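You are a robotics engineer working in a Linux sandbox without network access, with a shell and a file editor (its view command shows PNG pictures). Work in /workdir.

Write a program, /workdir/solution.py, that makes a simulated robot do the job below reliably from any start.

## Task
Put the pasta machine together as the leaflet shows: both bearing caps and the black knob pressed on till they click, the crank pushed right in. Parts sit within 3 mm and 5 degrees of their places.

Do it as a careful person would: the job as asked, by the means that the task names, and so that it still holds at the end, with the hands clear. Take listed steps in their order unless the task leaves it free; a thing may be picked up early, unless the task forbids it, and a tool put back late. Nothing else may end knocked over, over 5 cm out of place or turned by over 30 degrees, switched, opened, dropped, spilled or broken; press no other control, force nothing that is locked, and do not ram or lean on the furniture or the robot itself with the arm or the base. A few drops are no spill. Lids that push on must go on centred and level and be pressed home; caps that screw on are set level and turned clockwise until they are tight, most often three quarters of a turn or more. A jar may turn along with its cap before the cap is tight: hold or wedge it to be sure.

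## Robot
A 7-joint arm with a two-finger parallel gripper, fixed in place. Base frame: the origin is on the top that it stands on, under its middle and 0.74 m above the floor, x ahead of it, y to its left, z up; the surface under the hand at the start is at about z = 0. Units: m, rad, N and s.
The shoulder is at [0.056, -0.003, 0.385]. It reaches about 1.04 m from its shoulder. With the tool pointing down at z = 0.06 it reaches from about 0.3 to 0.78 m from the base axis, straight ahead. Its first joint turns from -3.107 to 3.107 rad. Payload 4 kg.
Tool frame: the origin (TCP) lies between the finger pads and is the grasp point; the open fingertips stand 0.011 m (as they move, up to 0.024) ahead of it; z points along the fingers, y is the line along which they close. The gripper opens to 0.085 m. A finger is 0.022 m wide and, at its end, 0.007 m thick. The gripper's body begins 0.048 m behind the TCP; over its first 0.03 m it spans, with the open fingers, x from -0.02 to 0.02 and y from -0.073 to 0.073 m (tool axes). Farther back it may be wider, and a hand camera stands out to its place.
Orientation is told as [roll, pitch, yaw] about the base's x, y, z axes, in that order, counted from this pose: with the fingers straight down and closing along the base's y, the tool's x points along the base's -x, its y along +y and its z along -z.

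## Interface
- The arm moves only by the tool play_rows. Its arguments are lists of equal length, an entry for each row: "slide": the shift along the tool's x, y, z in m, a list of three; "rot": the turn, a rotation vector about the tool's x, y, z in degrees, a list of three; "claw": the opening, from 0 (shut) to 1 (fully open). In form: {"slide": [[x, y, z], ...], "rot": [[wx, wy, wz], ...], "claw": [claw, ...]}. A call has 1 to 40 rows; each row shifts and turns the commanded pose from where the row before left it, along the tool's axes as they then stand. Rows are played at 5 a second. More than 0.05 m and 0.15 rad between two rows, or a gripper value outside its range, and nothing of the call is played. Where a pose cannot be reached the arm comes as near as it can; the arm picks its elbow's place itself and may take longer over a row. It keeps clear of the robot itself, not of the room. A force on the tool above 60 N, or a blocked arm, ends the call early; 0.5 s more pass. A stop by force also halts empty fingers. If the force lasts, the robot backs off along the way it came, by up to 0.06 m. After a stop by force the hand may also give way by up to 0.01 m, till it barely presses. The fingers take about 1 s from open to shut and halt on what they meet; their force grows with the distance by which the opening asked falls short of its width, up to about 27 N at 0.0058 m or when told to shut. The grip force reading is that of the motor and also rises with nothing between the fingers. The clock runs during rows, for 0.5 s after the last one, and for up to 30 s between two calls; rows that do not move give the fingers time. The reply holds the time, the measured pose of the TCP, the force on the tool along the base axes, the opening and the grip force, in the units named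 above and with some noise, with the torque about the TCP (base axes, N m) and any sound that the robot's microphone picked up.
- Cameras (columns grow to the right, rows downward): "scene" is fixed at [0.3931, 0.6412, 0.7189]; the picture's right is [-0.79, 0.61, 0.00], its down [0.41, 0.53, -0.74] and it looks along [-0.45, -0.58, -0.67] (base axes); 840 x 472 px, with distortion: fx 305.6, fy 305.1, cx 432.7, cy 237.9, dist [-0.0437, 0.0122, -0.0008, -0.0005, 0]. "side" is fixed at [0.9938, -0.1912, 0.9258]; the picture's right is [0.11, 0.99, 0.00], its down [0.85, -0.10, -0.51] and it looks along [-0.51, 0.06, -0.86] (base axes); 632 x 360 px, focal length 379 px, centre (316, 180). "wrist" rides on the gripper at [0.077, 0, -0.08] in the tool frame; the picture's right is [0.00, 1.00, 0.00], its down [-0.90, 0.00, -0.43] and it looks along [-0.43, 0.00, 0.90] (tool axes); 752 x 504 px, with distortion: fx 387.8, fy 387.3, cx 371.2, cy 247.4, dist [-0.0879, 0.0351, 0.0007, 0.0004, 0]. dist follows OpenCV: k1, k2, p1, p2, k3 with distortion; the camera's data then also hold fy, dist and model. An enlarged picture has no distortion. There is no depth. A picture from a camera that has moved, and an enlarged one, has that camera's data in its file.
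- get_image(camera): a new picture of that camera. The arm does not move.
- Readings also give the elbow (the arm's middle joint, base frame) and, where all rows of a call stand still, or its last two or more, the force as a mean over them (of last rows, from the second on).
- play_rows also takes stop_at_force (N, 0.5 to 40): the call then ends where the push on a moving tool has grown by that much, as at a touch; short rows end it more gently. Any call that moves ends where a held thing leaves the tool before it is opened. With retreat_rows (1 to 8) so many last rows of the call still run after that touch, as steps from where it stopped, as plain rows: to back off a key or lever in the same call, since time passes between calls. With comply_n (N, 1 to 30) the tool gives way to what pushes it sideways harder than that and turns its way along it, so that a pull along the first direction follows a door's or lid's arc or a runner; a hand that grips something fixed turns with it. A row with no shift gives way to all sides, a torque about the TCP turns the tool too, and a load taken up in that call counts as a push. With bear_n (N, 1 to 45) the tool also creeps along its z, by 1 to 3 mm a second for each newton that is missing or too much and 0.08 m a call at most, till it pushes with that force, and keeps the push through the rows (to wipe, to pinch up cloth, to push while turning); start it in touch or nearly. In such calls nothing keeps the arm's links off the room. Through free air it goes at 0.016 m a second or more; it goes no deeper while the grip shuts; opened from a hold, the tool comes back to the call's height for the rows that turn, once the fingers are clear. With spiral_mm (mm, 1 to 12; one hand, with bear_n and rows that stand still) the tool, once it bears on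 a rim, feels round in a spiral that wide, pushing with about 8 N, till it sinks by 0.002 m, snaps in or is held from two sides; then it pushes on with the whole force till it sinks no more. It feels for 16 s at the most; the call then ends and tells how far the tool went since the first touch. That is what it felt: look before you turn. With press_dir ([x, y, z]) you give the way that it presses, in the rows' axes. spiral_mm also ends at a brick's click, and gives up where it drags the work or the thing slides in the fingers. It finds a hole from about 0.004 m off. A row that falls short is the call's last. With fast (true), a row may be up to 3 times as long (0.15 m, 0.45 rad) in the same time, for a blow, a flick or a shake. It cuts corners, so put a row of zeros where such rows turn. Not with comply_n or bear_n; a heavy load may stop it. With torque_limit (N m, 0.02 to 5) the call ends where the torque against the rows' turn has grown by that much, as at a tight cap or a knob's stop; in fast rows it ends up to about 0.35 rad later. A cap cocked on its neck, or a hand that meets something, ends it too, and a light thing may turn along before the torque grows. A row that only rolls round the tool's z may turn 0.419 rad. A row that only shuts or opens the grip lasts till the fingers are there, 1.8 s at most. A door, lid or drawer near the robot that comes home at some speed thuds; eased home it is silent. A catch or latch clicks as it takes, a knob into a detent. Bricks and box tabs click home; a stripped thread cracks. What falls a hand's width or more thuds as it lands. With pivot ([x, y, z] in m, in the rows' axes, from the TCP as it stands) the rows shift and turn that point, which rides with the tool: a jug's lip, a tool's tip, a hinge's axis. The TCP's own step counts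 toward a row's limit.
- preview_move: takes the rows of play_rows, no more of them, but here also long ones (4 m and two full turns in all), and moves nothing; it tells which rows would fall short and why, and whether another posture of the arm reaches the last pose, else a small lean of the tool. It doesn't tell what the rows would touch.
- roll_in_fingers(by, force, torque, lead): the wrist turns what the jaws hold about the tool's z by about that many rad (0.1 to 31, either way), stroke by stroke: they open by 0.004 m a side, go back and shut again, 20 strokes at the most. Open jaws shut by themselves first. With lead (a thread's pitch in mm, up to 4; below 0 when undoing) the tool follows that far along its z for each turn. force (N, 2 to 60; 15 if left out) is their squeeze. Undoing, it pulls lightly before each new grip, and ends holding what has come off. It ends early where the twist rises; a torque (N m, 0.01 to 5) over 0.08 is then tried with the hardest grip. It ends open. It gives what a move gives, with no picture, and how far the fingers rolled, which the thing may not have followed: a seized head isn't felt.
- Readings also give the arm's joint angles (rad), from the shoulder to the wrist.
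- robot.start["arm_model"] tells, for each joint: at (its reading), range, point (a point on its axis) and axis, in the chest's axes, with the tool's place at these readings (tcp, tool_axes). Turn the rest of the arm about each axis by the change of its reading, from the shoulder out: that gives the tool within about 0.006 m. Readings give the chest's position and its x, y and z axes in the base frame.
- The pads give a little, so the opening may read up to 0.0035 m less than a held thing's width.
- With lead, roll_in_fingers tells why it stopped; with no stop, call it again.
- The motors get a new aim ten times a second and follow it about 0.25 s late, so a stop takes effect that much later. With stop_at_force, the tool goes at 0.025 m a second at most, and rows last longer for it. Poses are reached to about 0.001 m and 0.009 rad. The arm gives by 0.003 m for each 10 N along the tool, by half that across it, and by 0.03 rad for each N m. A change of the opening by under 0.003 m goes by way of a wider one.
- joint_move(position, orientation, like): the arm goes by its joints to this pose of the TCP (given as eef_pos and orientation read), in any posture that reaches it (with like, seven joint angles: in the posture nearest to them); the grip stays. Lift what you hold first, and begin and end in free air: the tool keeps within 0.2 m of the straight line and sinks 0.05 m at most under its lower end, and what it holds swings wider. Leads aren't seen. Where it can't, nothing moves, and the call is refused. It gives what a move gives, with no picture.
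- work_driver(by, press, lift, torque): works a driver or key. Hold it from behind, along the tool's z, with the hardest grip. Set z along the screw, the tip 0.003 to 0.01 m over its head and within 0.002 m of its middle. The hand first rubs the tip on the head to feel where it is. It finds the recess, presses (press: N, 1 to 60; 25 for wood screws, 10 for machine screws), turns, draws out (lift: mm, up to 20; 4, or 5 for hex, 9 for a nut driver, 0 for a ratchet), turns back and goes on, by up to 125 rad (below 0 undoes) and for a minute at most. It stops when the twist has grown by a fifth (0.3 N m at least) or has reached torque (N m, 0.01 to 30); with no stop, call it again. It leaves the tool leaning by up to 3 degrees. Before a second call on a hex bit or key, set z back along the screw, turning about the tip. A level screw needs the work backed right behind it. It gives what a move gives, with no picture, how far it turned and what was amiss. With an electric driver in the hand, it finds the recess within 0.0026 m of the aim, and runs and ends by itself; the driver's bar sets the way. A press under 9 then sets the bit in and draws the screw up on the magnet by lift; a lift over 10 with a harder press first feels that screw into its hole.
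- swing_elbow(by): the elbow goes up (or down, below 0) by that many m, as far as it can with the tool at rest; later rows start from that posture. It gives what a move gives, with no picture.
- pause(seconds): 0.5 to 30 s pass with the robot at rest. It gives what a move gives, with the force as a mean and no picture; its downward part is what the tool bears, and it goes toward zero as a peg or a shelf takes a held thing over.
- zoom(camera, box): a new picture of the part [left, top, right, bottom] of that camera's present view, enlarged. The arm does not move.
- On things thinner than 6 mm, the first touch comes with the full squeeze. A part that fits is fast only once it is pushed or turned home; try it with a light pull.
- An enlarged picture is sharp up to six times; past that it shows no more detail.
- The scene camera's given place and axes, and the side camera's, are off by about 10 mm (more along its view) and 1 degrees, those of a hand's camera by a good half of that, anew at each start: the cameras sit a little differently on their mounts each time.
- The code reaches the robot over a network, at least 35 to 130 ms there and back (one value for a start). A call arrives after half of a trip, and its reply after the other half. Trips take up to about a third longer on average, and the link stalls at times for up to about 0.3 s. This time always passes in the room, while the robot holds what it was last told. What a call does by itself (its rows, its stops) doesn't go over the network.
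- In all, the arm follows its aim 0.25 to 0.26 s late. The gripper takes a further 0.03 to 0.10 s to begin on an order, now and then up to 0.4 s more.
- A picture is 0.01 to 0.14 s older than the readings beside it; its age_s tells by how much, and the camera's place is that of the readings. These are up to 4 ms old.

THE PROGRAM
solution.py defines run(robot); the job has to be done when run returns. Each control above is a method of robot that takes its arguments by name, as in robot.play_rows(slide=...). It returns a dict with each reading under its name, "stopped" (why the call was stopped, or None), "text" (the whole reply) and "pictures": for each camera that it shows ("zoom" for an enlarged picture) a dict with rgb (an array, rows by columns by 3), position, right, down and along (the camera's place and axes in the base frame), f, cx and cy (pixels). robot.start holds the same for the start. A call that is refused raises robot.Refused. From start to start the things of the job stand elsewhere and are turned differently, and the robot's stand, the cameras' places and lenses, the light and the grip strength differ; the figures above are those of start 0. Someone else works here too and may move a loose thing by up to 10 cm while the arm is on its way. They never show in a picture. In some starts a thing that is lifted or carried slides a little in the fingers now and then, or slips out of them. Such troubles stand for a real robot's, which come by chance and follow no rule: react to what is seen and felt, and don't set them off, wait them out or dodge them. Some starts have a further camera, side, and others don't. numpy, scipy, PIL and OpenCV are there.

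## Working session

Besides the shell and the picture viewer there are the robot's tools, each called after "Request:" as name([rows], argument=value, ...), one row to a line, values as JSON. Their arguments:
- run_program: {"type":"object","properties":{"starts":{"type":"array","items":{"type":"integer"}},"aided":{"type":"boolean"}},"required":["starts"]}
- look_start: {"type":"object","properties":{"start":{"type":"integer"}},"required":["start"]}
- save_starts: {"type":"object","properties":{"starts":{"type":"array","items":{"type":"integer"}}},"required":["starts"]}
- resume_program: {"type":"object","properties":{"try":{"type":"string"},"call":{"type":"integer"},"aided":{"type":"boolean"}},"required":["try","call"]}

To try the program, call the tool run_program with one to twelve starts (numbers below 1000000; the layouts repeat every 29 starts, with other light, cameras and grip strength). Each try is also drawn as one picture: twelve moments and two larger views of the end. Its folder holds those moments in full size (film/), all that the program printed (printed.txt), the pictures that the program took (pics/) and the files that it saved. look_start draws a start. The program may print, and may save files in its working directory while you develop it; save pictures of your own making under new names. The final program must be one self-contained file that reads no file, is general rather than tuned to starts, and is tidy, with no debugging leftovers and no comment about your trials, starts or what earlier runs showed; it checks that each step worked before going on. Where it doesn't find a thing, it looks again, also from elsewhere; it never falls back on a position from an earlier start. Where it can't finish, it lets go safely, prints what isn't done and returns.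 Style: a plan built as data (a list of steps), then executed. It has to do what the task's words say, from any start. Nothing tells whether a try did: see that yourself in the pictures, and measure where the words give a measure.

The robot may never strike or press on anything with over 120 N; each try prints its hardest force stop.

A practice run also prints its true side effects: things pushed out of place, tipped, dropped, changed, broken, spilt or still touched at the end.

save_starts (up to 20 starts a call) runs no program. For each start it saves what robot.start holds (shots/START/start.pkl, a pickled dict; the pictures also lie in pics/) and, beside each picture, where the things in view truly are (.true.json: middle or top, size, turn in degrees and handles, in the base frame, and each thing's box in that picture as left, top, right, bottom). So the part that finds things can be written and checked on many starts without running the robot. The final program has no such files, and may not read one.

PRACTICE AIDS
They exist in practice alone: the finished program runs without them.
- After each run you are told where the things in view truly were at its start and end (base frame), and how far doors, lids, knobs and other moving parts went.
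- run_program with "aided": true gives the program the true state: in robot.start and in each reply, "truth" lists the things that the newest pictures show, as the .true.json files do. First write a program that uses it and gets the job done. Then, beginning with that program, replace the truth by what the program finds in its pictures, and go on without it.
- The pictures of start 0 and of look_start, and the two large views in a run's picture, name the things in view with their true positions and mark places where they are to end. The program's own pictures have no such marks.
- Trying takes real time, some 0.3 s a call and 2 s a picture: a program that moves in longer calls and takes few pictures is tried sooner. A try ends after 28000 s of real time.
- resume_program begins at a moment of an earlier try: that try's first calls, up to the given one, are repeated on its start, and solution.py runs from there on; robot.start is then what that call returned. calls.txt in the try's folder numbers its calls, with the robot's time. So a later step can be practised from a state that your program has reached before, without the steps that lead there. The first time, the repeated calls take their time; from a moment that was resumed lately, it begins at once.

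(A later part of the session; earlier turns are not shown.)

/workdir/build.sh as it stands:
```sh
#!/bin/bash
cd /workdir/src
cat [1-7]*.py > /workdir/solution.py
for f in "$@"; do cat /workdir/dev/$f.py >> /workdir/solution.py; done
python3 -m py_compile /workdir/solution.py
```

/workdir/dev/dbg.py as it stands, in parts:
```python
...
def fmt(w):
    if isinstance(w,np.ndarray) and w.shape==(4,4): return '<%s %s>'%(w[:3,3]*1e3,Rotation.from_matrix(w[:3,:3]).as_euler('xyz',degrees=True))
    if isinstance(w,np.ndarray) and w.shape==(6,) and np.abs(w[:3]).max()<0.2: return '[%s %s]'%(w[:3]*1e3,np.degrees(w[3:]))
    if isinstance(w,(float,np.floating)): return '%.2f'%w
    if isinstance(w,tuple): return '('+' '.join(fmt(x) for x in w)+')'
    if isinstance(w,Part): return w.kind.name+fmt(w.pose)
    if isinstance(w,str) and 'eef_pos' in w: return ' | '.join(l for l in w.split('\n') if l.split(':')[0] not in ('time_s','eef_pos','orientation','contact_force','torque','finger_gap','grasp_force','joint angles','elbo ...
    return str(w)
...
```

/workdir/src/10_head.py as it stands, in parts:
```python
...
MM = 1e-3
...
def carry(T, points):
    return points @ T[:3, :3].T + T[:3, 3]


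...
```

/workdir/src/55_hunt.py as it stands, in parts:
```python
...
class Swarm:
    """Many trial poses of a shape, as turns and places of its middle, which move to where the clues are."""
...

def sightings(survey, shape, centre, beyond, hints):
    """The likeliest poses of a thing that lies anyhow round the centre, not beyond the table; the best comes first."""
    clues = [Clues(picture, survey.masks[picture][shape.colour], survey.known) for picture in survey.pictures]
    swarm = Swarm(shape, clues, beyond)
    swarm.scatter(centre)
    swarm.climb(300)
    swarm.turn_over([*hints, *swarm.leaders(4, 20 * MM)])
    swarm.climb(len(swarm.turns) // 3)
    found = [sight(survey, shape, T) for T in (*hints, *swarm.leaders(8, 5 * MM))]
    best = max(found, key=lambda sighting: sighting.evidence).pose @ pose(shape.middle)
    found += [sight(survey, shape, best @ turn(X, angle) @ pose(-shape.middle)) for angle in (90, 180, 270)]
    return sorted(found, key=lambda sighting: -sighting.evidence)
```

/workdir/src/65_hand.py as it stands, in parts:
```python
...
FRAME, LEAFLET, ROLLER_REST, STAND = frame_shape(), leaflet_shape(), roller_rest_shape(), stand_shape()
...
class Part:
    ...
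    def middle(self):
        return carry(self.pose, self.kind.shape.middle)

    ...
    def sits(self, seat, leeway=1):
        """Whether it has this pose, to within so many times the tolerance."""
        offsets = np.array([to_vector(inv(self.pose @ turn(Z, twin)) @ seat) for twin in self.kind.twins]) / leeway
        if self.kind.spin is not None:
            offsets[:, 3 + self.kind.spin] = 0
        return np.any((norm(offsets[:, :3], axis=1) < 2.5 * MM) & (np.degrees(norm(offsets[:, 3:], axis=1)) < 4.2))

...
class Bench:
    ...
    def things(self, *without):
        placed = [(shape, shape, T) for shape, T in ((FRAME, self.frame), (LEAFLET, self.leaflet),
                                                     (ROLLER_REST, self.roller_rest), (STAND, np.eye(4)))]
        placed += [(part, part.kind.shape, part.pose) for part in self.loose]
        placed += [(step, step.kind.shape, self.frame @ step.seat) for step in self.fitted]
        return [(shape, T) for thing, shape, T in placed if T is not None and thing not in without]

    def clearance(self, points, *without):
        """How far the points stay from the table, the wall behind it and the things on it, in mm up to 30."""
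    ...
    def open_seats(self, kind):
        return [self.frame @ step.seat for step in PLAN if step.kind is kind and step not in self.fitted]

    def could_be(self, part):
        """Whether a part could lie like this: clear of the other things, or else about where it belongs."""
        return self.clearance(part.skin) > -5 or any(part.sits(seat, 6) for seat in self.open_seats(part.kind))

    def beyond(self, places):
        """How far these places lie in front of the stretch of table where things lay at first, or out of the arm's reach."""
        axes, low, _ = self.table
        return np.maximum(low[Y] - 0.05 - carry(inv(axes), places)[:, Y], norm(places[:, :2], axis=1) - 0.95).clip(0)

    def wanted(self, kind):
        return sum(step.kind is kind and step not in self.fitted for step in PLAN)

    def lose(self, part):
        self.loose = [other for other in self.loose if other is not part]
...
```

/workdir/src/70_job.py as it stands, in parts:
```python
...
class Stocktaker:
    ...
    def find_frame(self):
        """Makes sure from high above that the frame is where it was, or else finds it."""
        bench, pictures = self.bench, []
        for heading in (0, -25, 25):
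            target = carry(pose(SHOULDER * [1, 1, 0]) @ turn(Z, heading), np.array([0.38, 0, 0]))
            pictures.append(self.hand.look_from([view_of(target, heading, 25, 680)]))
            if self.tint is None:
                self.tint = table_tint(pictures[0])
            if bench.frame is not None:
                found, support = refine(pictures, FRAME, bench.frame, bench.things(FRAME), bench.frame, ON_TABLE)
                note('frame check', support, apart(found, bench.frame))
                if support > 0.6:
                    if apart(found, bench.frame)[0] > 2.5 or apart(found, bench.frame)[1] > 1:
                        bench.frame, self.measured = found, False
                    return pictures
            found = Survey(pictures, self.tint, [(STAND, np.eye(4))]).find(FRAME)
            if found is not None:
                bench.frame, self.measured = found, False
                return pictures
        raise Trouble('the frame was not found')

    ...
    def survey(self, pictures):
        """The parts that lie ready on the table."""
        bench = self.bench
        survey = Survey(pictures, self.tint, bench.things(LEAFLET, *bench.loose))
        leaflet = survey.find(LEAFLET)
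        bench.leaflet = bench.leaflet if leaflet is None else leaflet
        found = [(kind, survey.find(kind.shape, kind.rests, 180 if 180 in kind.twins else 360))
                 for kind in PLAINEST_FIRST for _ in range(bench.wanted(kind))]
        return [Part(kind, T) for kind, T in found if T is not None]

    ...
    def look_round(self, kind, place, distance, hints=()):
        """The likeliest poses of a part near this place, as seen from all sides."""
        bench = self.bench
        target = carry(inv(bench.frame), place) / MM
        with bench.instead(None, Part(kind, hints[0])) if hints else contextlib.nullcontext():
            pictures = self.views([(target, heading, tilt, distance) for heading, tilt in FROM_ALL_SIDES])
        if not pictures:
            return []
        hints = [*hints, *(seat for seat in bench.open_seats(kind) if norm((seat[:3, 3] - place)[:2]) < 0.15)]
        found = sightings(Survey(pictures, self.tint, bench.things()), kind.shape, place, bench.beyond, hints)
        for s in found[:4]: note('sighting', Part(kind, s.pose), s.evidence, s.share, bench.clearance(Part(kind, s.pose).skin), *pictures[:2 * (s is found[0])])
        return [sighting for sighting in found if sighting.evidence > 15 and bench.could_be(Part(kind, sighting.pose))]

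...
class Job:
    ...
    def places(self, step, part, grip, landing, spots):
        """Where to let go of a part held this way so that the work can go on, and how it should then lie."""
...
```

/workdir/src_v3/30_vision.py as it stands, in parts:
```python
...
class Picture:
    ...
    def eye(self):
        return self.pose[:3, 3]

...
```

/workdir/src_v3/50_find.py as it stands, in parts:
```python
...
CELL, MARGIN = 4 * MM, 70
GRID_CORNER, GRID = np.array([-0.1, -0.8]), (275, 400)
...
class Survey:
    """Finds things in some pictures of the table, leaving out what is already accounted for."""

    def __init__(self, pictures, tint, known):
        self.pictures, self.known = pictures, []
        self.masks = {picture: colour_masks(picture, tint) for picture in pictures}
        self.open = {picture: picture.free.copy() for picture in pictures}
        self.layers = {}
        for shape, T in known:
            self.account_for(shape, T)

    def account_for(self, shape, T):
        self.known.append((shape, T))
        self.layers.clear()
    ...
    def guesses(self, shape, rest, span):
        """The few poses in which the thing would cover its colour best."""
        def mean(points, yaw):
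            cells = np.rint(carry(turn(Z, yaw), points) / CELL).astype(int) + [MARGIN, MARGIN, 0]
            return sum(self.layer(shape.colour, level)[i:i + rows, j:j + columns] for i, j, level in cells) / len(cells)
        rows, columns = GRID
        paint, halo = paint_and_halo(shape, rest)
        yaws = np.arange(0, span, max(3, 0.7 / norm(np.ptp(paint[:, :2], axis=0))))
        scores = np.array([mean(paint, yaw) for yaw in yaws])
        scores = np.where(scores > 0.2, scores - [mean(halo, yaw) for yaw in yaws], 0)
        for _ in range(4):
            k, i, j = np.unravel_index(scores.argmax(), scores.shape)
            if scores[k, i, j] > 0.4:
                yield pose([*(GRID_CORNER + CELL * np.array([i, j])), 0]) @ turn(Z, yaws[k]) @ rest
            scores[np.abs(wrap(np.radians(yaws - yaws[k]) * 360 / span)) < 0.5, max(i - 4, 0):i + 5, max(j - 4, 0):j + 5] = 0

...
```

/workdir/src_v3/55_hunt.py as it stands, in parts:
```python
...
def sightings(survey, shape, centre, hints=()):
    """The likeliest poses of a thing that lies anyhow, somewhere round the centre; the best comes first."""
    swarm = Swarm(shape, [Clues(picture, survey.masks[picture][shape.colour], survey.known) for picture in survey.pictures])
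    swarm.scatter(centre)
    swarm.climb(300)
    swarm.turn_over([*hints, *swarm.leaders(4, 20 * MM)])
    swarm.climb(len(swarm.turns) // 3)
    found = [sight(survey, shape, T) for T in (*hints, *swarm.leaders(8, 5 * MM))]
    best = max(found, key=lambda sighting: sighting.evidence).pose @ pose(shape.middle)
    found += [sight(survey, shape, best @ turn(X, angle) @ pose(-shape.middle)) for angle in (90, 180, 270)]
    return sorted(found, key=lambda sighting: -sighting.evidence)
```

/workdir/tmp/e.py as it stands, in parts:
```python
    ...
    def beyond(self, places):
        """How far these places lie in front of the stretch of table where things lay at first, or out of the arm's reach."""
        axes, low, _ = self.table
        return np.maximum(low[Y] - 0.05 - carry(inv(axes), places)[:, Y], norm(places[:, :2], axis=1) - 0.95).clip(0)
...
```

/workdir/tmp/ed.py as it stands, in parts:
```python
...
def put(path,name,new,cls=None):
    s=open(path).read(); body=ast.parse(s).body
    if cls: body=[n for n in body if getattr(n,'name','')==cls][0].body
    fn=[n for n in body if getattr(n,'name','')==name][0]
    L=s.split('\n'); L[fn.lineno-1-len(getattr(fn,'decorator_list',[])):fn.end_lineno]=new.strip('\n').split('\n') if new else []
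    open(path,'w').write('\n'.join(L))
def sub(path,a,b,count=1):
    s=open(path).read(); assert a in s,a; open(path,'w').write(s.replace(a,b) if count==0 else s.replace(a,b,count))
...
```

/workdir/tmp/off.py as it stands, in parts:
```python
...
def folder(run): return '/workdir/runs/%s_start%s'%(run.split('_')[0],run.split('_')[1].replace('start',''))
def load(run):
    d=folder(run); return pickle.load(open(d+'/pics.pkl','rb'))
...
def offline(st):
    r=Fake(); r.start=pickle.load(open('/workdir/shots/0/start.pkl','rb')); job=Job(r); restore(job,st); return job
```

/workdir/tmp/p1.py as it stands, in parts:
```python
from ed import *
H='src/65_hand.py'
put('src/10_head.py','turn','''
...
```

```bash
cd /workdir; cat dev/dbg.py dev/drop.py tmp/rh.py tmp/lg.sh tmp/off.py tmp/ed.py; df -h /workdir | tail -1; ls runs | tail -5
```

```text
import pickle, os, time, traceback, warnings
warnings.filterwarnings('ignore','Gimbal')
np.set_printoptions(precision=2, suppress=True, linewidth=200)
LOG=open('log.txt','w'); COUNT=[0]; JOB=[None]; CALLS=[0]
def fmt(w):
    if isinstance(w,np.ndarray) and w.shape==(4,4): return '<%s %s>'%(w[:3,3]*1e3,Rotation.from_matrix(w[:3,:3]).as_euler('xyz',degrees=True))
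    if isinstance(w,np.ndarray) and w.shape==(6,) and np.abs(w[:3]).max()<0.2: return '[%s %s]'%(w[:3]*1e3,np.degrees(w[3:]))
    if isinstance(w,(float,np.floating)): return '%.2f'%w
    if isinstance(w,tuple): return '('+' '.join(fmt(x) for x in w)+')'
    if isinstance(w,Part): return w.kind.name+fmt(w.pose)
    if isinstance(w,str) and 'eef_pos' in w: return ' | '.join(l for l in w.split('\n') if l.split(':')[0] not in ('time_s','eef_pos','orientation','contact_force','torque','finger_gap','grasp_force','joint angles','elbow','chest position','chest axes','mean force') and not l.startswith('joints allow')).replace('the force on the tool changed by as much as was asked; the commanded pose now lies on the row\'s line, as far along as the tool got','TOUCH')[:400]
    return str(w)
def note(*words):
    job=JOB[0]; out=[]
    if words[0]=='STEP': checkpoint(job,[s.title for s in PLAN].index(words[1]))
    if words[0]=='TROUBLE': print('%d TROUBLE'%CALLS[0],STEPNAME[0],'-',words[1]); checkpoint(job,'c%d'%CALLS[0])
    if words[0]=='STEP': STEPNAME[0]=words[1][:14]
    for w in words:
        if isinstance(w,Picture):
            im=(255*(w.rgb[:,:,::-1]/255.)**0.7).astype(np.uint8).copy()
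            im[w.free==0]//=2
            for p in words:
                if isinstance(p,Part):
                    with contextlib.suppress(Trouble):
                        pts,_,_=outline_in(w,p.kind.shape,p.pose,[(s,T) for s,T in job.bench.things() if s is not p.kind.shape],0.002)
                        for q in w.project(pts): cv2.circle(im,tuple((q*16).astype(int)),11,(0,255,0),-1,cv2.LINE_AA,4)
            COUNT[0]+=1; cv2.putText(im,'%d %s'%(COUNT[0],words[0]),(5,20),0,0.6,(0,255,255),2)
            cv2.imwrite('o%03d.jpg'%COUNT[0],im,[cv2.IMWRITE_JPEG_QUALITY,88]); out.append('#%d'%COUNT[0])
        else: out.append(fmt(w))
    if words[0] in ('closed','down'): out.append(str(np.array(job.hand.reply['joint angles'])))
    print('%4d %.0fs'%(CALLS[0],job.hand.reply['time_s'] if job else 0),*out,file=LOG,flush=True)
STEPNAME=['']
class Spy:
    def __init__(s,robot): s.robot=robot; s.start=robot.start; s.Refused=robot.Refused; s.pics=[]
    def __getattr__(s,name):
        f=getattr(s.robot,name)
        def g(**k):
            try: r=f(**k); CALLS[0]+=1
            except s.Refused as e: note('REFUSED',name,str(e)[:300],np.array(k.get('like',[]))); raise
            if r.get('stopped') and 'as was asked' not in r['stopped']: note('STOPPED',r['text'],np.array(r['eef_pos']),np.array(r['joint angles']))
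            elif 'heard' in r['text']: note('HEARD',[l for l in r['text'].split('\n') if 'heard' in l])
            if name=='get_image' and JOB[0]:
                h=JOB[0].hand; d=dict(r['pictures'][k['camera']]); d['rgb']=cv2.imencode('.jpg',d['rgb'],[cv2.IMWRITE_JPEG_QUALITY,95])[1]
                s.pics.append(dict(call=CALLS[0],data=d,tool=h.tool,gap=h.gap,truth=r.get('truth'),mount=h.mount,state=state(JOB[0])))
            return r
        return g
KINDS={k.name:k for k in PLAINEST_FIRST}
def from_truth(t):
    c=np.array(t['centre']); yaw=t['yaw']; base=pose([c[0],c[1],0])
    if t['name']=='pasta machine frame': return base@turn(Z,yaw)@shift(8.8,20)
    if t['name']=='leaflet': return base@turn(Z,yaw)@shift(0,-96.5)
    if t['name']=='crank': return base@turn(Z,yaw)@shift(-62.8,-36.4)@CRANK.rests[0]
    if t['name']=='steel roller': return base@turn(Z,yaw+90)@ROLLER.rests[0]
    return base@turn(Z,yaw)
def state(job):
    b,h,s=job.bench,job.hand,job.stocktaker
    return dict(mount=h.mount,frame=b.frame,leaflet=b.leaflet,rest=b.roller_rest,loose=[(p.kind.name,p.pose) for p in b.loose],fitted=[PLAN.index(x) for x in b.fitted],aim=h.aim,claw=h.claw,held=h.held and (h.held.kind.name,h.held.pose),in_hand=h.in_hand,tint=s.tint,measured=s.measured,clicked=h.clicked,width=h.width,table=b.table,astray=[(p.kind.name,p.pose) for p in b.astray])
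def restore(job,d):
    b,h,s=job.bench,job.hand,job.stocktaker
    h.mount,b.frame,b.leaflet=d['mount'],d['frame'],d['leaflet']; b.loose=[Part(KINDS[n],T) for n,T in d['loose']]; b.fitted=[PLAN[i] for i in d['fitted']]
    b.roller_rest=d.get('rest'); h.width=d.get('width'); b.table=d.get('table',(b.frame,np.array([-.35,-.2]),np.array([.31,.25]))); b.astray=[Part(KINDS[n],T) for n,T in d.get('astray',[])]
    h.aim,h.claw,h.in_hand,h.clicked=d['aim'],d['claw'],d['in_hand'],d['clicked']; h.held=d['held'] and Part(KINDS[d['held'][0]],d['held'][1]); s.tint,s.measured=d['tint'],d['measured']
def checkpoint(job,tag):
    pickle.dump(state(job),open('state_%s.pkl'%tag,'wb'))
_init=Job.__init__
def _job_init(job,robot): _init(job,robot); JOB[0]=job
Job.__init__=_job_init
_run=run
def run(robot):
    spy=Spy(robot)
    try: _run(spy)
    except Exception: traceback.print_exc(); print(traceback.format_exc()[-600:],file=LOG,flush=True)
    finally: pickle.dump(spy.pics,open('pics.pkl','wb'))

import re
SEARCHES=1
SEED=int(re.search(r'start(\d+)',os.getcwd()).group(1)); RND=np.random.default_rng(SEED); ARMED=[0]
ODDS=dict(zip((TRAY,SCRAPER,ROLLER,CAP,HOPPER,LID,NOODLE,CRANK,KNOB),(.35,.35,.35,.35,.45,.45,.45,.45,.45)))
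_swing,_travel,_carry,_hunt,_put=Hand.swing,Hand.travel,Job.carry_out,Stocktaker.hunt,Job.put_in
def drop(hand):
    at=carry(inv(hand.bench.frame),Part(hand.held.kind,hand.tool@hand.in_hand).middle)/MM
    print('%d DROP'%CALLS[0],hand.held.kind.name,np.round(at)); hand.fingers(85); ARMED[0]=0
    raise Slip('forced')
def swing(hand,posture,halvings=2):
    if ARMED[0]==2 and hand.held and halvings==2 and RND.random()<0.85:
        _swing(hand,hand.joints+(posture-hand.joints)*min(1,RND.uniform(0,1.15))); drop(hand)
    _swing(hand,posture,halvings)
def travel(hand,goal):
    _travel(hand,goal)
    if ARMED[0]==2 and hand.held: drop(hand)
def put_in(job,step,seat):
    ARMED[0]*=2; _put(job,step,seat)
def carry_out(job,step):
    ARMED[0]=a=int(RND.random()<ODDS[step.kind]); r=_carry(job,step)
    if a: print('%d ->'%CALLS[0],r or 'ok')
    job.hand.robot.pics[:]=[p for p in job.hand.robot.pics if r]
    return r
HUNTS=[]
def hunt(self,kind):
    robot=self.hand.robot; n=len(robot.pics); st=state(JOB[0]); part=None
    try: part=_hunt(self,kind); return part
    finally:
        ts=[t for p in robot.pics[n:] for t in (p['truth'] or []) if t['name']==kind.name]
        pickle.dump(dict(kind=kind.name,pics=robot.pics[n:],state=st,pose=part and part.pose),open('hunt_%d.pkl'%CALLS[0],'wb'))
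        if part and ts:
            t=min(ts,key=lambda t:norm(part.middle-t['centre']))
            print('  hunt n%d'%(len(robot.pics)-n),'err %.0f'%(norm(part.middle-t['centre'])/MM),'tilt %.0f/%s'%(np.degrees(np.arccos(np.clip(part.pose[2,2],-1,1))),t['tilt']),np.round(carry(inv(self.bench.frame),part.middle)/MM))
        else: print('  hunt',part and fmt(part),'true',{tuple(np.round(carry(inv(self.bench.frame),np.array(t['centre']))/MM).tolist()) for t in ts})
Hand.swing,Hand.travel,Job.carry_out,Stocktaker.hunt,Job.put_in=swing,travel,carry_out,hunt,put_in
_note=note
def note(*w):
    if w[0]=='TROUBLE' and w[1]=='forced': checkpoint(JOB[0],'c%d'%CALLS[0]); w=('forced',)
    _note(*w)
# rh.py run call [first n]: redo the sightings of a stored hunt offline
from off import *
import time
h=pickle.load(open(folder(sys.argv[1])+'/hunt_%s.pkl'%sys.argv[2],'rb'))
job=offline(h['state']); b=job.bench; kind=KINDS[h['kind']]
a,n=(int(sys.argv[3]),int(sys.argv[4])) if len(sys.argv)>3 else (0,6)
es=h['pics'][a:a+n]; ps=[pic(e) for e in es]
lead=[p for p in b.astray if p.kind is kind][-1]
job.stocktaker.views=lambda v: ps
t=time.time(); found=job.stocktaker.look_round(kind,lead.middle*[1,1,0]+0.03*UP,320,[lead.pose])
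ts={tuple(np.round(carry(inv(b.frame),np.array(t['centre']))/MM).tolist())+(t['tilt'],) for e in es for t in (e['truth'] or []) if t['name']==kind.name}
print('%.0fs'%(time.time()-t),len(h['pics']),'true',ts)
for s in found[:5]: print(fmt(inv(b.frame)@s.pose),np.round(carry(inv(b.frame),Part(kind,s.pose).middle)/MM),'%.0f %.2f'%(s.evidence,s.share))
sheet([draw(p,[(kind.shape,s.pose) for s in found[:1]],b.things()) for p in ps[:4]])
#!/bin/bash
# lg.sh run_start from to [width]
d=runs/${1%_*}_start${1#*_}
grep -v "s find\|s travel\|s confirm\|s stock\|frame check\|s grip inf" /workdir/$d/log.txt | awk -v a=$2 -v b=$3 '$1>=a && $1<=b' | awk -v all=$ALL '/sighting/{if(!all && !($0~/#/))next} {print}' | sed 's/  */ /g; s/\[ /[/g; s/ \]/]/g' | cut -c1-${4:-230}
import sys,glob,pickle,os; sys.path.insert(0,'/workdir'); sys.path.insert(0,'/workdir/tmp'); os.chdir('/workdir/tmp')
exec(compile(''.join(open(f).read() for f in sorted(glob.glob('/workdir/src/[1-7]*.py')))+open('/workdir/dev/dbg.py').read(),'/workdir/solution.py','exec'))
def folder(run): return '/workdir/runs/%s_start%s'%(run.split('_')[0],run.split('_')[1].replace('start',''))
def load(run):
    d=folder(run); return pickle.load(open(d+'/pics.pkl','rb'))
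def pic(e,mount=None):
    d=dict(e['data']); d['rgb']=cv2.imdecode(d['rgb'],1)
    return Picture(d,e['tool'],e['gap'],e['mount'] if mount is None else mount)
def draw(p,things,others=(),text=''):
    im=(255*(p.rgb[:,:,::-1]/255.)**0.7).astype(np.uint8).copy()
    for shape,T in things:
        with contextlib.suppress(Trouble):
            pts,_,_=outline_in(p,shape,T,others,0.002)
            for q in p.project(pts): cv2.circle(im,tuple((q*16).astype(int)),11,(0,255,0),-1,cv2.LINE_AA,4)
    cv2.putText(im,text,(5,20),0,0.6,(0,255,255),2); return im
def sheet(ims,name='a',cols=2,size=(752,504)):
    ims=[cv2.resize(i,size,interpolation=cv2.INTER_AREA) for i in ims]
    while len(ims)%cols: ims.append(ims[0]*0)
    cv2.imwrite('/workdir/tmp/%s.png'%name,np.vstack([np.hstack(ims[i:i+cols]) for i in range(0,len(ims),cols)]))
class Fake: pass
def offline(st):
    r=Fake(); r.start=pickle.load(open('/workdir/shots/0/start.pkl','rb')); job=Job(r); restore(job,st); return job
import ast,os
os.chdir('/workdir')
def put(path,name,new,cls=None):
    s=open(path).read(); body=ast.parse(s).body
    if cls: body=[n for n in body if getattr(n,'name','')==cls][0].body
    fn=[n for n in body if getattr(n,'name','')==name][0]
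    L=s.split('\n'); L[fn.lineno-1-len(getattr(fn,'decorator_list',[])):fn.end_lineno]=new.strip('\n').split('\n') if new else []
    open(path,'w').write('\n'.join(L))
def sub(path,a,b,count=1):
    s=open(path).read(); assert a in s,a; open(path,'w').write(s.replace(a,b) if count==0 else s.replace(a,b,count))
S,V,A,F,P,J=['src/%s.py'%n for n in ('20_shapes','30_vision','40_arm','50_find','60_plan','70_job')]
/dev/vda        252G  2.8G   79G   4% /
029_start66
030_start100
030_start101
030_start102
030_start103
```

```bash
cd /workdir; cat > tmp/q.py <<'E'
from off import *
h=pickle.load(open(folder('030_102')+'/hunt_477.pkl','rb'))
job=offline(h['state']); b=job.bench
for p in b.astray: print('astray',fmt(p),np.round(carry(inv(b.frame),p.middle)/MM), b.beyond(p.middle[None]))
for p in b.loose: print('loose',fmt(p),np.round(carry(inv(b.frame),p.middle)/MM))
print(b.table[1:], len(h['pics']))
E
cd tmp; python3 q.py; cd ..; grep -n "stock\|forced\|TROUBLE" runs/030_start102/log.txt | cut -c1-420 | tail -8
```

```text
astray bearing cap<[ 506.06 -127.2    95.26] [-0.17  0.02  7.53]> [-13. -88. 116.] [0.]
astray bearing cap<[ 979.63 -205.1     0.  ] [  0.     0.   131.21]> [-403. -367.   21.] [0.1]
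loose hopper lid<[304.63  72.51   0.  ] [  0.     0.   135.64]> [271. -87.  16.]
loose noodle attachment<[246.78 -13.15   0.  ] [  0.     0.   125.05]> [251.  15.  25.]
loose hopper<[ 536.14 -432.79    0.  ] [  0.     0.   137.41]> [-250.  107.   23.]
loose gap knob<[ 642.63 -179.4     0.  ] [ 0.    0.   22.82]> [-147. -147.   10.]
loose crank<[ 242.63 -268.54    5.1 ] [-2.4 -4.8 96.8]> [146. 189.   9.]
loose bearing cap<[562.42 -78.37   0.  ] [  0.     0.   163.84]> [ -18. -162.   21.]
(array([-0.4 , -0.22]), array([0.35, 0.32])) 7
554: 610 1224s stock hopper lid<[304.63  72.51   0.  ] [  0.     0.   135.64]> noodle attachment<[246.78 -13.15   0.  ] [  0.     0.   125.05]> hopper<[ 536.14 -432.79    0.  ] [  0.     0.   137.41]> gap knob<[ 642.63 -179.4     0.  ] [ 0.    0.   22.82]> crank<[ 242.63 -268.54    5.1 ] [-2.4 -4.8 96.8]> bearing cap<[ 983.53 -201.09    0.  ] [  0.     0.   130.82]> astray
556: 610 1224s TROUBLE there is no way to hold it 
568: 618 1242s stock hopper lid<[304.63  72.51   0.  ] [  0.     0.   135.64]> noodle attachment<[246.78 -13.15   0.  ] [  0.     0.   125.05]> hopper<[ 536.14 -432.79    0.  ] [  0.     0.   137.41]> gap knob<[ 642.63 -179.4     0.  ] [ 0.    0.   22.82]> crank<[ 242.63 -268.54    5.1 ] [-2.4 -4.8 96.8]> bearing cap<[ 983.53 -201.09    0.  ] [  0.     0.   130.82]> astray
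570: 618 1242s TROUBLE there is no way to hold it 
582: 626 1259s stock hopper lid<[304.63  72.51   0.  ] [  0.     0.   135.64]> noodle attachment<[246.78 -13.15   0.  ] [  0.     0.   125.05]> hopper<[ 536.14 -432.79    0.  ] [  0.     0.   137.41]> gap knob<[ 642.63 -179.4     0.  ] [ 0.    0.   22.82]> crank<[ 242.63 -268.54    5.1 ] [-2.4 -4.8 96.8]> bearing cap<[ 983.53 -201.09    0.  ] [  0.     0.   130.82]> astray
584: 626 1259s TROUBLE there is no way to hold it 
596: 634 1279s stock hopper lid<[304.63  72.51   0.  ] [  0.     0.   135.64]> noodle attachment<[246.78 -13.15   0.  ] [  0.     0.   125.05]> hopper<[ 536.14 -432.79    0.  ] [  0.     0.   137.41]> gap knob<[ 642.63 -179.4     0.  ] [ 0.    0.   22.82]> crank<[ 242.63 -268.54    5.1 ] [-2.4 -4.8 96.8]> bearing cap<[ 983.53 -201.09    0.  ] [  0.     0.   130.82]> astray
598: 634 1279s TROUBLE there is no way to hold it 
```

```bash
cd /workdir; cat > tmp/e.py <<'E'
from ed import *
U='src/55_hunt.py'; H='src/65_hand.py'
sub(F,'''    """Finds things in some pictures of the table, leaving out what is already accounted for."""

    def __init__(self, pictures, tint, known):
        self.pictures, self.known = pictures, []
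''','''    """Finds things in some pictures, leaving out what is already accounted for and what lies `beyond` the table."""

    def __init__(self, pictures, tint, known, beyond):
        self.pictures, self.known, self.beyond = pictures, [], beyond
        cells = np.c_[GRID_CORNER + CELL * np.indices(GRID).reshape(2, -1).T, np.zeros(np.prod(GRID))]
        self.on_table = beyond(cells).reshape(GRID) == 0
''')
sub(F,"scores = np.where(scores > 0.2, scores - [mean(halo, yaw) for yaw in yaws], 0)","scores = np.where((scores > 0.2) & self.on_table, scores - [mean(halo, yaw) for yaw in yaws], 0)")
sub(U,"def sightings(survey, shape, centre, beyond, hints):","def sightings(survey, shape, centre, hints):")
sub(U,'''round the centre, not beyond the table; the best comes first."""''','''round the centre; the best comes first."""''')
sub(U,"Swarm(shape, clues, beyond)\n","Swarm(shape, clues, survey.beyond)\n")
sub(J,"Survey(pictures, self.tint, [(STAND, np.eye(4))])","Survey(pictures, self.tint, [(STAND, np.eye(4))], bench.beyond)")
sub(J,"Survey(pictures, self.tint, bench.things(LEAFLET, *bench.loose))","Survey(pictures, self.tint, bench.things(LEAFLET, *bench.loose), bench.beyond)")
sub(J,"sightings(Survey(pictures, self.tint, bench.things()), kind.shape, place, bench.beyond, hints)","sightings(Survey(pictures, self.tint, bench.things(), bench.beyond), kind.shape, place, hints)")
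put(H,'beyond','''
    def beyond(self, places):
        """How far these places lie out of the arm's reach, or in front of where things lay at first."""
        far = np.maximum(norm(places[:, :2], axis=1) - 0.95, 0)
        if self.table is None:
            return far
        axes, low, _ = self.table
        return np.maximum(low[Y] - 0.05 - carry(inv(axes), places)[:, Y], far)
''','Bench')
put(H,'could_be','''
    def could_be(self, part):
        """Whether a part could lie like this: on the table and clear of the other things, or about where it belongs."""
        return (self.clearance(part.skin) > -5 and self.beyond(part.skin).min() == 0
                or any(part.sits(seat, 6) for seat in self.open_seats(part.kind)))
''','Bench')
E
PYTHONPATH=tmp python3 tmp/e.py && ./build.sh dbg drop; grep -n "Survey(" -r dev tmp/*.py | head
```

```text
tmp/e.py:18:sub(J,"Survey(pictures, self.tint, [(STAND, np.eye(4))])","Survey(pictures, self.tint, [(STAND, np.eye(4))], bench.beyond)")
tmp/e.py:19:sub(J,"Survey(pictures, self.tint, bench.things(LEAFLET, *bench.loose))","Survey(pictures, self.tint, bench.things(LEAFLET, *bench.loose), bench.beyond)")
tmp/e.py:20:sub(J,"sightings(Survey(pictures, self.tint, bench.things()), kind.shape, place, bench.beyond, hints)","sightings(Survey(pictures, self.tint, bench.things(), bench.beyond), kind.shape, place, hints)")
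tmp/f1.py:16:    sv=Survey(ps,tint,[(STAND,np.eye(4))])
tmp/f1.py:20:    sv=Survey(ps,tint,[(STAND,np.eye(4)),(FRAME,F)])
tmp/g3.py:5:sv=Survey(ps,st['tint'],job.bench.things(*[p for p in job.bench.loose if p.kind in (CAP,CRANK)]))
tmp/ht.py:19:    t=time.time(); h=Survey(pics,job.stocktaker.tint,job.bench.things())
tmp/z3.py:9:for s in sightings(Survey(pics,job.stocktaker.tint,job.bench.things()),KNOB.shape,h['pose'][:3,3],[h['pose']]): print(fmt(s.pose),'%.0f %.2f'%(s.evidence,s.share))
```

Request:
run_program(starts=[100,102,103,104], aided=true)

```text
start 100: the program ran to its end; ended at 1036 s after 629 calls; force stops 0; side effects: none; picture: runs/031_start100/film.png
truly, at the start (base frame, m): crumb tray middle [0.4, 0.109, 0.01], turned 128.0 degrees; scraper middle [0.738, -0.256, 0.012], turned 136.0 degrees; steel roller middle [0.693, -0.349, 0.02], turned 38.0 degrees; scraper middle [0.732, -0.3, 0.012], turned 136.0 degrees; steel roller middle [0.645, -0.385, 0.02], turned 38.0 degrees; hopper middle [0.576, -0.451, 0.023], turned 125.0 degrees; hopper lid middle [0.295, 0.06, 0.017], turned 147.0 degrees; noodle attachment middle [0.241, -0.019, 0.026], turned 128.0 degrees; crank middle [0.145, -0.227, 0.009], turned 107.0 degrees; bearing cap middle [0.583, -0.075, 0.021], turned -134.0 degrees; bearing cap middle [0.531, -0.011, 0.021], turned -173.0 degrees; gap knob middle [0.625, -0.134, 0.01], turned -63.0 degrees
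truly, at the end (base frame, m): crumb tray middle [0.435, -0.18, 0.02], turned 135.0 degrees; scraper middle [0.426, -0.19, 0.078], turned 135.0 degrees; steel roller middle [0.444, -0.171, 0.095], turned -135.0 degrees; scraper middle [0.444, -0.17, 0.078], turned 135.0 degrees; steel roller middle [0.424, -0.19, 0.095], turned 45.0 degrees; hopper middle [0.435, -0.18, 0.136], turned 135.0 degrees; hopper lid middle [0.435, -0.18, 0.169], turned -45.0 degrees; noodle attachment middle [0.485, -0.129, 0.066], turned 135.0 degrees; crank middle [0.33, -0.055, 0.056], turned 135.0 degrees; bearing cap middle [0.375, -0.121, 0.122], turned 135.0 degrees; bearing cap middle [0.494, -0.24, 0.122], turned 135.0 degrees; gap knob middle [0.523, -0.269, 0.105], turned -92.0 degrees; pasta machine frame middle [0.455, -0.173, 0.058], turned 135.0 degrees; roller rest middle [0.669, -0.367, 0.007], turned 128.0 degrees; leaflet middle [0.388, -0.554, 0.133], turned 130.0 degrees
130 DROP scraper [ -0. -13. 166.]
  hunt n12 err 1 tilt 0/0 [  1. -13.  78.]
177 -> ok
348 DROP hopper [  1.   0. 161.]
  hunt n12 err 0 tilt 0/0 [  0.  -0. 136.]
394 -> ok
410 DROP hopper lid [ 97. -93. 188.]
  hunt n12 err 1 tilt 0/0 [ 127. -194.   16.]
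491 -> ok
The pasta machine is put together.

start 102: the program ran to its end; ended at 1949 s after 1043 calls; force stops 0; side effects: none; picture: runs/031_start102/film.png
truly, at the start (base frame, m): crumb tray middle [0.428, 0.085, 0.01], turned 131.0 degrees; scraper middle [0.766, -0.287, 0.012], turned 136.0 degrees; steel roller middle [0.684, -0.354, 0.02], turned 48.0 degrees; scraper middle [0.685, -0.138, 0.012], turned 134.0 degrees; steel roller middle [0.644, -0.399, 0.02], turned 48.0 degrees; hopper middle [0.536, -0.433, 0.023], turned 137.0 degrees; hopper lid middle [0.304, 0.071, 0.017], turned 136.0 degrees; noodle attachment middle [0.247, -0.014, 0.026], turned 125.0 degrees; crank middle [0.199, -0.211, 0.009], turned 97.0 degrees; bearing cap middle [0.493, -0.052, 0.021], turned -138.0 degrees; bearing cap middle [0.55, -0.095, 0.021], turned -125.0 degrees; gap knob middle [0.642, -0.179, 0.01], turned -37.0 degrees; pasta machine frame middle [0.455, -0.173, 0.058], turned 135.0 degrees
truly, at the end (base frame, m): crumb tray middle [0.435, -0.182, 0.02], turned -45.0 degrees; scraper middle [0.445, -0.171, 0.078], turned -45.0 degrees; steel roller middle [0.445, -0.17, 0.095], turned -135.0 degrees; scraper middle [0.425, -0.19, 0.078], turned -45.0 degrees; steel roller middle [0.425, -0.19, 0.095], turned 45.0 degrees; hopper middle [0.435, -0.18, 0.136], turned -45.0 degrees; hopper lid middle [0.435, -0.18, 0.169], turned -45.0 degrees; noodle attachment middle [0.485, -0.129, 0.066], turned 135.0 degrees; crank middle [0.33, -0.055, 0.056], turned 135.0 degrees; bearing cap middle [0.494, -0.24, 0.122], turned 135.0 degrees; bearing cap middle [0.375, -0.121, 0.122], turned 135.0 degrees; gap knob middle [0.523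, -0.269, 0.105], turned -148.0 degrees; pasta machine frame middle [0.455, -0.173, 0.058], turned 135.0 degrees; roller rest middle [0.664, -0.376, 0.007], turned 138.0 degrees; leaflet middle [0.338, -0.548, 0.133], turned 142.0 degrees
49 DROP crumb tray [  6. -14. 183.]
  hunt n12 err 1 tilt 5/6 [ 1. -6. 23.]
134 -> ok
150 DROP scraper [-91. -83. 132.]
  hunt n12 err 0 tilt 92/90 [ -94. -119.    8.]
264 -> ok
393 DROP bearing cap [-12. -88. 118.]
  hunt n12 err 1 tilt 90/90 [  69. -125.    7.]
  hunt n12 err 1 tilt 91/90 [  58. -159.    8.]
557 -> ok
611 TROUBLE hopper onto th - it slipped out of the fingers
  hunt n12 err 1 tilt 68/68 [-291.   78.   25.]
769 TROUBLE noodle attachm - it slipped out of the fingers
  hunt n12 err 1 tilt 0/0 [251.  10.  25.]
909 TROUBLE crank right in - it does not sit in its place
957 DROP gap knob [-132.  -24.  144.]
  hunt n12 err 1 tilt 4/0 [-149. -112.   10.]
1036 -> ok
The pasta machine is put together.

start 103: the program ran to its end; ended at 2082 s after 1074 calls; force stops 0; side effects: none; picture: runs/031_start103/film.png
truly, at the start (base frame, m): crumb tray middle [0.358, 0.126, 0.01], turned 152.0 degrees; scraper middle [0.736, -0.239, 0.012], turned 140.0 degrees; steel roller middle [0.661, -0.308, 0.02], turned 47.0 degrees; scraper middle [0.731, -0.295, 0.012], turned 133.0 degrees; steel roller middle [0.62, -0.352, 0.02], turned 47.0 degrees; hopper middle [0.556, -0.451, 0.023], turned 144.0 degrees; hopper lid middle [0.306, 0.031, 0.017], turned 128.0 degrees; noodle attachment middle [0.231, -0.006, 0.026], turned 137.0 degrees; crank middle [0.22, -0.205, 0.009], turned 134.0 degrees; bearing cap middle [0.588, -0.083, 0.021], turned -119.0 degrees; bearing cap middle [0.467, 0.035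, 0.021], turned -114.0 degrees; gap knob middle [0.628, -0.152, 0.01], turned -26.0 degrees; pasta machine frame middle [0.455, -0.172, 0.058], turned 135.0 degrees
truly, at the end (base frame, m): crumb tray middle [0.436, -0.181, 0.02], turned -45.0 degrees; scraper middle [0.424, -0.19, 0.078], turned 135.0 degrees; steel roller middle [0.444, -0.171, 0.095], turned -135.0 degrees; scraper middle [0.444, -0.17, 0.078], turned 135.0 degrees; steel roller middle [0.425, -0.19, 0.095], turned 45.0 degrees; hopper middle [0.435, -0.18, 0.136], turned 135.0 degrees; hopper lid middle [0.435, -0.179, 0.169], turned 135.0 degrees; noodle attachment middle [0.485, -0.129, 0.066], turned 135.0 degrees; crank middle [0.329, -0.056, 0.056], turned 135.0 degrees; bearing cap middle [0.375, -0.121, 0.122], turned 135.0 degrees; bearing cap middle [0.495, -0.24, 0.122], turned 135.0 degrees; gap knob middle [0.524, -0.269, 0.105], turned -62.0 degrees; pasta machine frame middle [0.455, -0.173, 0.058], turned 135.0 degrees; roller rest middle [0.641, -0.33, 0.007], turned 137.0 degrees; leaflet middle [0.419, -0.571, 0.133], turned 142.0 degrees
42 TROUBLE crumb tray bet - it is not where it was
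  hunt n12 err 1 tilt 1/0 [ 321. -184.    9.]
99 DROP crumb tray [ 215. -175.   89.]
  hunt n12 err 1 tilt 1/0 [ 211. -173.    9.]
185 -> ok
274 DROP steel roller [-70.   2. 157.]
  hunt n12 err 0 tilt 17/107 [-18.   7. 109.]
351 -> ok
530 DROP hopper lid [  0.   1. 190.]
  hunt n12 err 1 tilt 0/0 [  0.  -1. 168.]
575 -> ok
592 DROP noodle attachment [179. -10. 215.]
  hunt n12 err 1 tilt 90/90 [190. -15.  24.]
  hunt n12 err 0 tilt 77/77 [129. -92.  29.]
711 TROUBLE noodle attachm - it slipped out of the fingers
  hunt n12 err 1 tilt 180/180 [ 145. -136.   25.]
  hunt n12 err 1 tilt 0/0 [  80. -152.   25.]
856 -> ok
876 DROP crank [202.  24.  96.]
  hunt n12 err 1 tilt 5/88 [175. -29.   8.]
1002 TROUBLE crank right in - it does not sit in its place
1033 -> ok
The pasta machine is put together.

start 104: the program ran to its end; ended at 1200 s after 660 calls; force stops 0; side effects: mill lid on the floor; picture: runs/031_start104/film.png
truly, at the start (base frame, m): crumb tray middle [0.367, 0.141, 0.01], turned 131.0 degrees; scraper middle [0.775, -0.27, 0.012], turned 121.0 degrees; steel roller middle [0.673, -0.332, 0.02], turned 57.0 degrees; scraper middle [0.716, -0.288, 0.012], turned 135.0 degrees; steel roller middle [0.641, -0.383, 0.02], turned 57.0 degrees; hopper middle [0.504, -0.467, 0.023], turned 141.0 degrees; hopper lid middle [0.317, 0.039, 0.017], turned 125.0 degrees; noodle attachment middle [0.226, -0.02, 0.026], turned 135.0 degrees; crank middle [0.187, -0.281, 0.009], turned 101.0 degrees; bearing cap middle [0.59, -0.095, 0.021], turned -114.0 degrees; bearing cap middle [0.461, -0.022, 0.021], turned -123.0 degrees; gap knob middle [0.68, -0.164, 0.01], turned -75.0 degrees; pasta machine frame middle [0.455, -0.172,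 0.058], turned 135.0 degrees
truly, at the end (base frame, m): crumb tray middle [0.436, -0.18, 0.02], turned -45.0 degrees; scraper middle [0.444, -0.171, 0.078], turned -45.0 degrees; steel roller middle [0.445, -0.17, 0.095], turned -135.0 degrees; scraper middle [0.425, -0.189, 0.078], turned 135.0 degrees; steel roller middle [0.426, -0.19, 0.095], turned 45.0 degrees; hopper middle [0.434, -0.18, 0.136], turned 135.0 degrees; hopper lid middle [0.857, 0.086, -0.723], turned -159.0 degrees; noodle attachment middle [0.226, -0.02, 0.026], turned 135.0 degrees; crank middle [0.187, -0.281, 0.009], turned 101.0 degrees; bearing cap middle [0.376, -0.121, 0.122], turned 135.0 degrees; bearing cap middle [0.494, -0.24, 0.122], turned 135.0 degrees; gap knob middle [0.68, -0.164, 0.01], turned -75.0 degrees; pasta machine frame middle [0.455, -0.172, 0.058], turned 135.0 degrees; roller rest middle [0.655, -0.359, 0.007], turned 145.0 degrees; leaflet middle [0.369, -0.581, 0.133], turned 137.0 degrees
102 TROUBLE crumb tray bet - it does not go in
209 TROUBLE front scraper  - it is not where it was
  hunt n8 err 0 tilt 1/0 [-365. -110.   12.]
252 DROP scraper [-237.  -58.  138.]
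  hunt n12 err 1 tilt 0/0 [-198. -103.   12.]
335 -> ok
549 DROP hopper lid [ 25. -39. 266.]
  hunt None true {(-111.0, -486.0, -723.0)}
659 TROUBLE lid onto the h - it was not found
659 -> it was not found
Not done: lid onto the hopper (it was not found).
Not done: noodle attachment onto the front pins.
Not done: crank right into its socket.
Not done: knob on till it clicks.
```

```bash
cd /workdir; tmp/lg.sh 031_102 860 945 200; echo; tmp/lg.sh 031_103 965 1035 200
```

```text
 862 1645s closed 10.00 20.70 [0.2, 0.0, 0.4] [[-0.3 0.32 -0.1] [0.1 -0.11 0.05]] [-1.09 0.9 -0.05 2.21 -0.37 0.18 -0.04]
 864 1646s held crank<[241.47 -268.98 14.81] [-1.7 -3.81 95.89]> #152 0.70 [[0.04 0.1 -0.05] [-0.65 0.9 0.68]] 10.00 [-0.6, 0.7, -0.8]
 869 1654s held crank<[346.84 -71.57 94.44] [0.76 0.54 134.92]> #153 0.76 [[-0.24 -0.23 0.79] [-0.74 0.6 0.14]] 10.00 [0.1, 0.3, -0.9]
 869 1654s local [[-0.09 0.22 0.] [-0. -0. 0.04]] 0.95
 871 1656s held crank<[354.7 -79.54 94.87] [0.11 -0.17 134.94]> #154 0.85 [[0.06 0.16 -0.03] [-0.15 -0.01 -0.04]] 10.00 [0.3, 0.4, -1.6]
 878 1662s held crank<[359.25 -85.13 95.07] [-0.2 0.04 134.81]> #155 0.80 [[0.19 0.05 0.1] [0.09 0.04 0.09]] 10.00 [0.3, -0.6, 0.4]
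 878 1662s entered 18 [[13.69 0.03 -0.09] [-0.19 0.05 -0.14]] 
 881 1665s held crank<[371.13 -96.77 94.07] [-0.2 0.32 134.83]> #156 0.67 [[0.4 -0.34 0.22] [0.39 0.1 -0.08]] 10.00 [-0.4, 0.0, -0.2]
 881 1665s down [[-2.95 -0.16 -1.08] [-0.19 0.33 -0.12]] [-0.36 0.62 -0.04 2.27 -0.13 0.34 -0.33]
 882 1666s open 18.50 [0.7, -0.1, 0.1] 
 890 1676s local [[-0.01 0.67 -0.01] [0. 0. -0.16]] 0.84
 890 1676s seated crank<[365.7 -94.42 94.32] [-83.64 3.77 136.06]> #157 #158 0.83 [[0.61 0.79 2.03] [6.29 -1.12 -0.16]]
 896 1688s regrip 10.10 [1.1, 3.8, 0.1] <[109.55 -11.47 94.17] [-89.96 3.78 1.11]>
 900 1696s pushed [[0.49 0.84 0.68] [0.17 -0.2 -0.4]] [-0.9, 1.1, -1.7] stopped in row 21: TOUCH
 909 1707s local [[-0.08 0.49 -0.02] [0. 0. -0.1]] 0.87
 909 1707s seated crank<[371.22 -97.52 95.59] [-90.96 2.91 134.88]> #159 #160 0.89 [[2.46 -0.43 0.31] [-0.95 0.05 2.92]]
 909 1707s TROUBLE it does not sit in its place 
 923 1730s local [[0. 0.68 0.01] [0. -0. -0.19]] 0.87
 923 1730s seated crank<[371.33 -97.61 95.99] [-90.85 2.98 134.82]> #161 #162 0.91 [[-5.73 -0.43 0.29] [-0.83 0.14 -1.01]]
 929 1746s regrip 9.80 [-1.0, -0.1, 1.2] <[103.32 -13.21 95.83] [-90. 2.99 -0.14]>
 933 1751s pushed [[-0.12 0.82 -0.04] [-0.18 -0.06 -0.33]] [-0.5, 0.0, -0.4] stopped in row 12: TOUCH
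 942 1768s local [[0. 0.27 0.] [0. -0. -0.13]] 0.84
 942 1768s seated crank<[372.57 -98.51 96.03] [-91.41 2.72 134.49]> #163 #164 0.90 [[0.81 -0.88 0.05] [-1.39 0.43 2.73]]
 942 1768s STEP knob on till it clicks
 942 1768s grip 0.54 11.52 <[0. 0. 28.93] [180. 0. -30.]> [-0.3 1.15 0. 1.19 0. 0.8 0.17] [-0.53 0.86 0. 1.52 -0. 0.76 -0.26]
 945 1774s look gap knob<[645.52 -175.11 0.01] [-0. -0. 23.]> #165 0.93 [[2.78 4.83 0.01] [-0. -0. 0.29]]

 968 1924s held crank<[359.5 -85.52 95.88] [-0.12 0.93 134.76]> #159 0.81 [[0.08 -0.2 -0.25] [-0.02 0.78 0.18]] 10.10 [-0.2, -1.4, 0.0]
 968 1924s entered 18 [[13.13 -0.24 0.69] [-0.11 0.92 -0.3]] 
 971 1928s held crank<[371.19 -97.11 94.77] [-0.68 0.08 134.88]> #160 0.77 [[0.37 -0.17 0.18] [0.29 0.07 -0.12]] 10.10 [-0.3, -0.1, 0.8]
 971 1928s down [[-3.33 -0.29 -0.42] [-0.68 0.07 -0.19]] [-0.29 0.6 -0.03 2.35 0.03 0.2 -0.54]
 972 1929s open 18.40 [-0.6, 0.2, -0.3] 
 980 1939s local [[-0.1 0.36 -0.01] [0. -0. -0.14]] 0.79
 980 1939s seated crank<[367.26 -93.51 90.41] [-80.39 3.1 135.81]> #161 #162 0.80 [[0.33 4.77 -0.07] [9.57 -0.83 -0.84]]
 989 1954s regrip 10.10 [0.4, 1.7, 0.7] <[109. -13.57 90.22] [-89.98 3.1 0.75]>
 993 1959s pushed [[8.93 1.18 0.98] [0.41 -0.12 0.17]] [0.7, 1.9, -2.0] stopped in row 9: TOUCH
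1002 1971s local [[-0.42 0.63 0.01] [0. -0. 0.05]] 0.85
1002 1971s seated crank<[360.46 -90.87 94.57] [-90.34 7.85 135.07]> #163 #164 0.86 [[14.67 0.62 2.87] [-0.33 -0.03 7.85]]
1002 1971s TROUBLE it does not sit in its place 
1016 1994s local [[-0.45 0.46 -0.03] [0.09 0. 0.13]] 0.87
1016 1994s seated crank<[361.86 -89.22 96.09] [-89.02 8.27 135.09]> #165 #166 0.92 [[6.77 -1.37 0.72] [0.98 0.01 4.27]]
1022 2010s regrip 10.00 [-0.4, 0.5, 0.5] <[115.85 -12.78 95.9] [-90. 8.27 0.03]>
1024 2018s pushed [[-0.51 0.15 0.28] [0.11 -0.16 0.25]] [-1.6, 1.4, -0.6] stopped in row 30: TOUCH
1033 2034s local [[-0.53 0.3 -0.01] [0. -0. 0.16]] 0.87
1033 2034s seated crank<[372.15 -99.44 95.69] [-90.28 2.6 135.22]> #167 #168 0.90 [[0.35 -0.49 0.68] [-0.28 -0.17 2.6]]
1033 2034s STEP knob on till it clicks
1033 2034s grip 0.52 11.52 <[0. 0. 28.93] [180. 0. -30.]> [-0.26 1.11 0. 1.29 0. 0.74 0.13] [-0.53 0.86 0. 1.52 -0. 0.76 -0.26]
```

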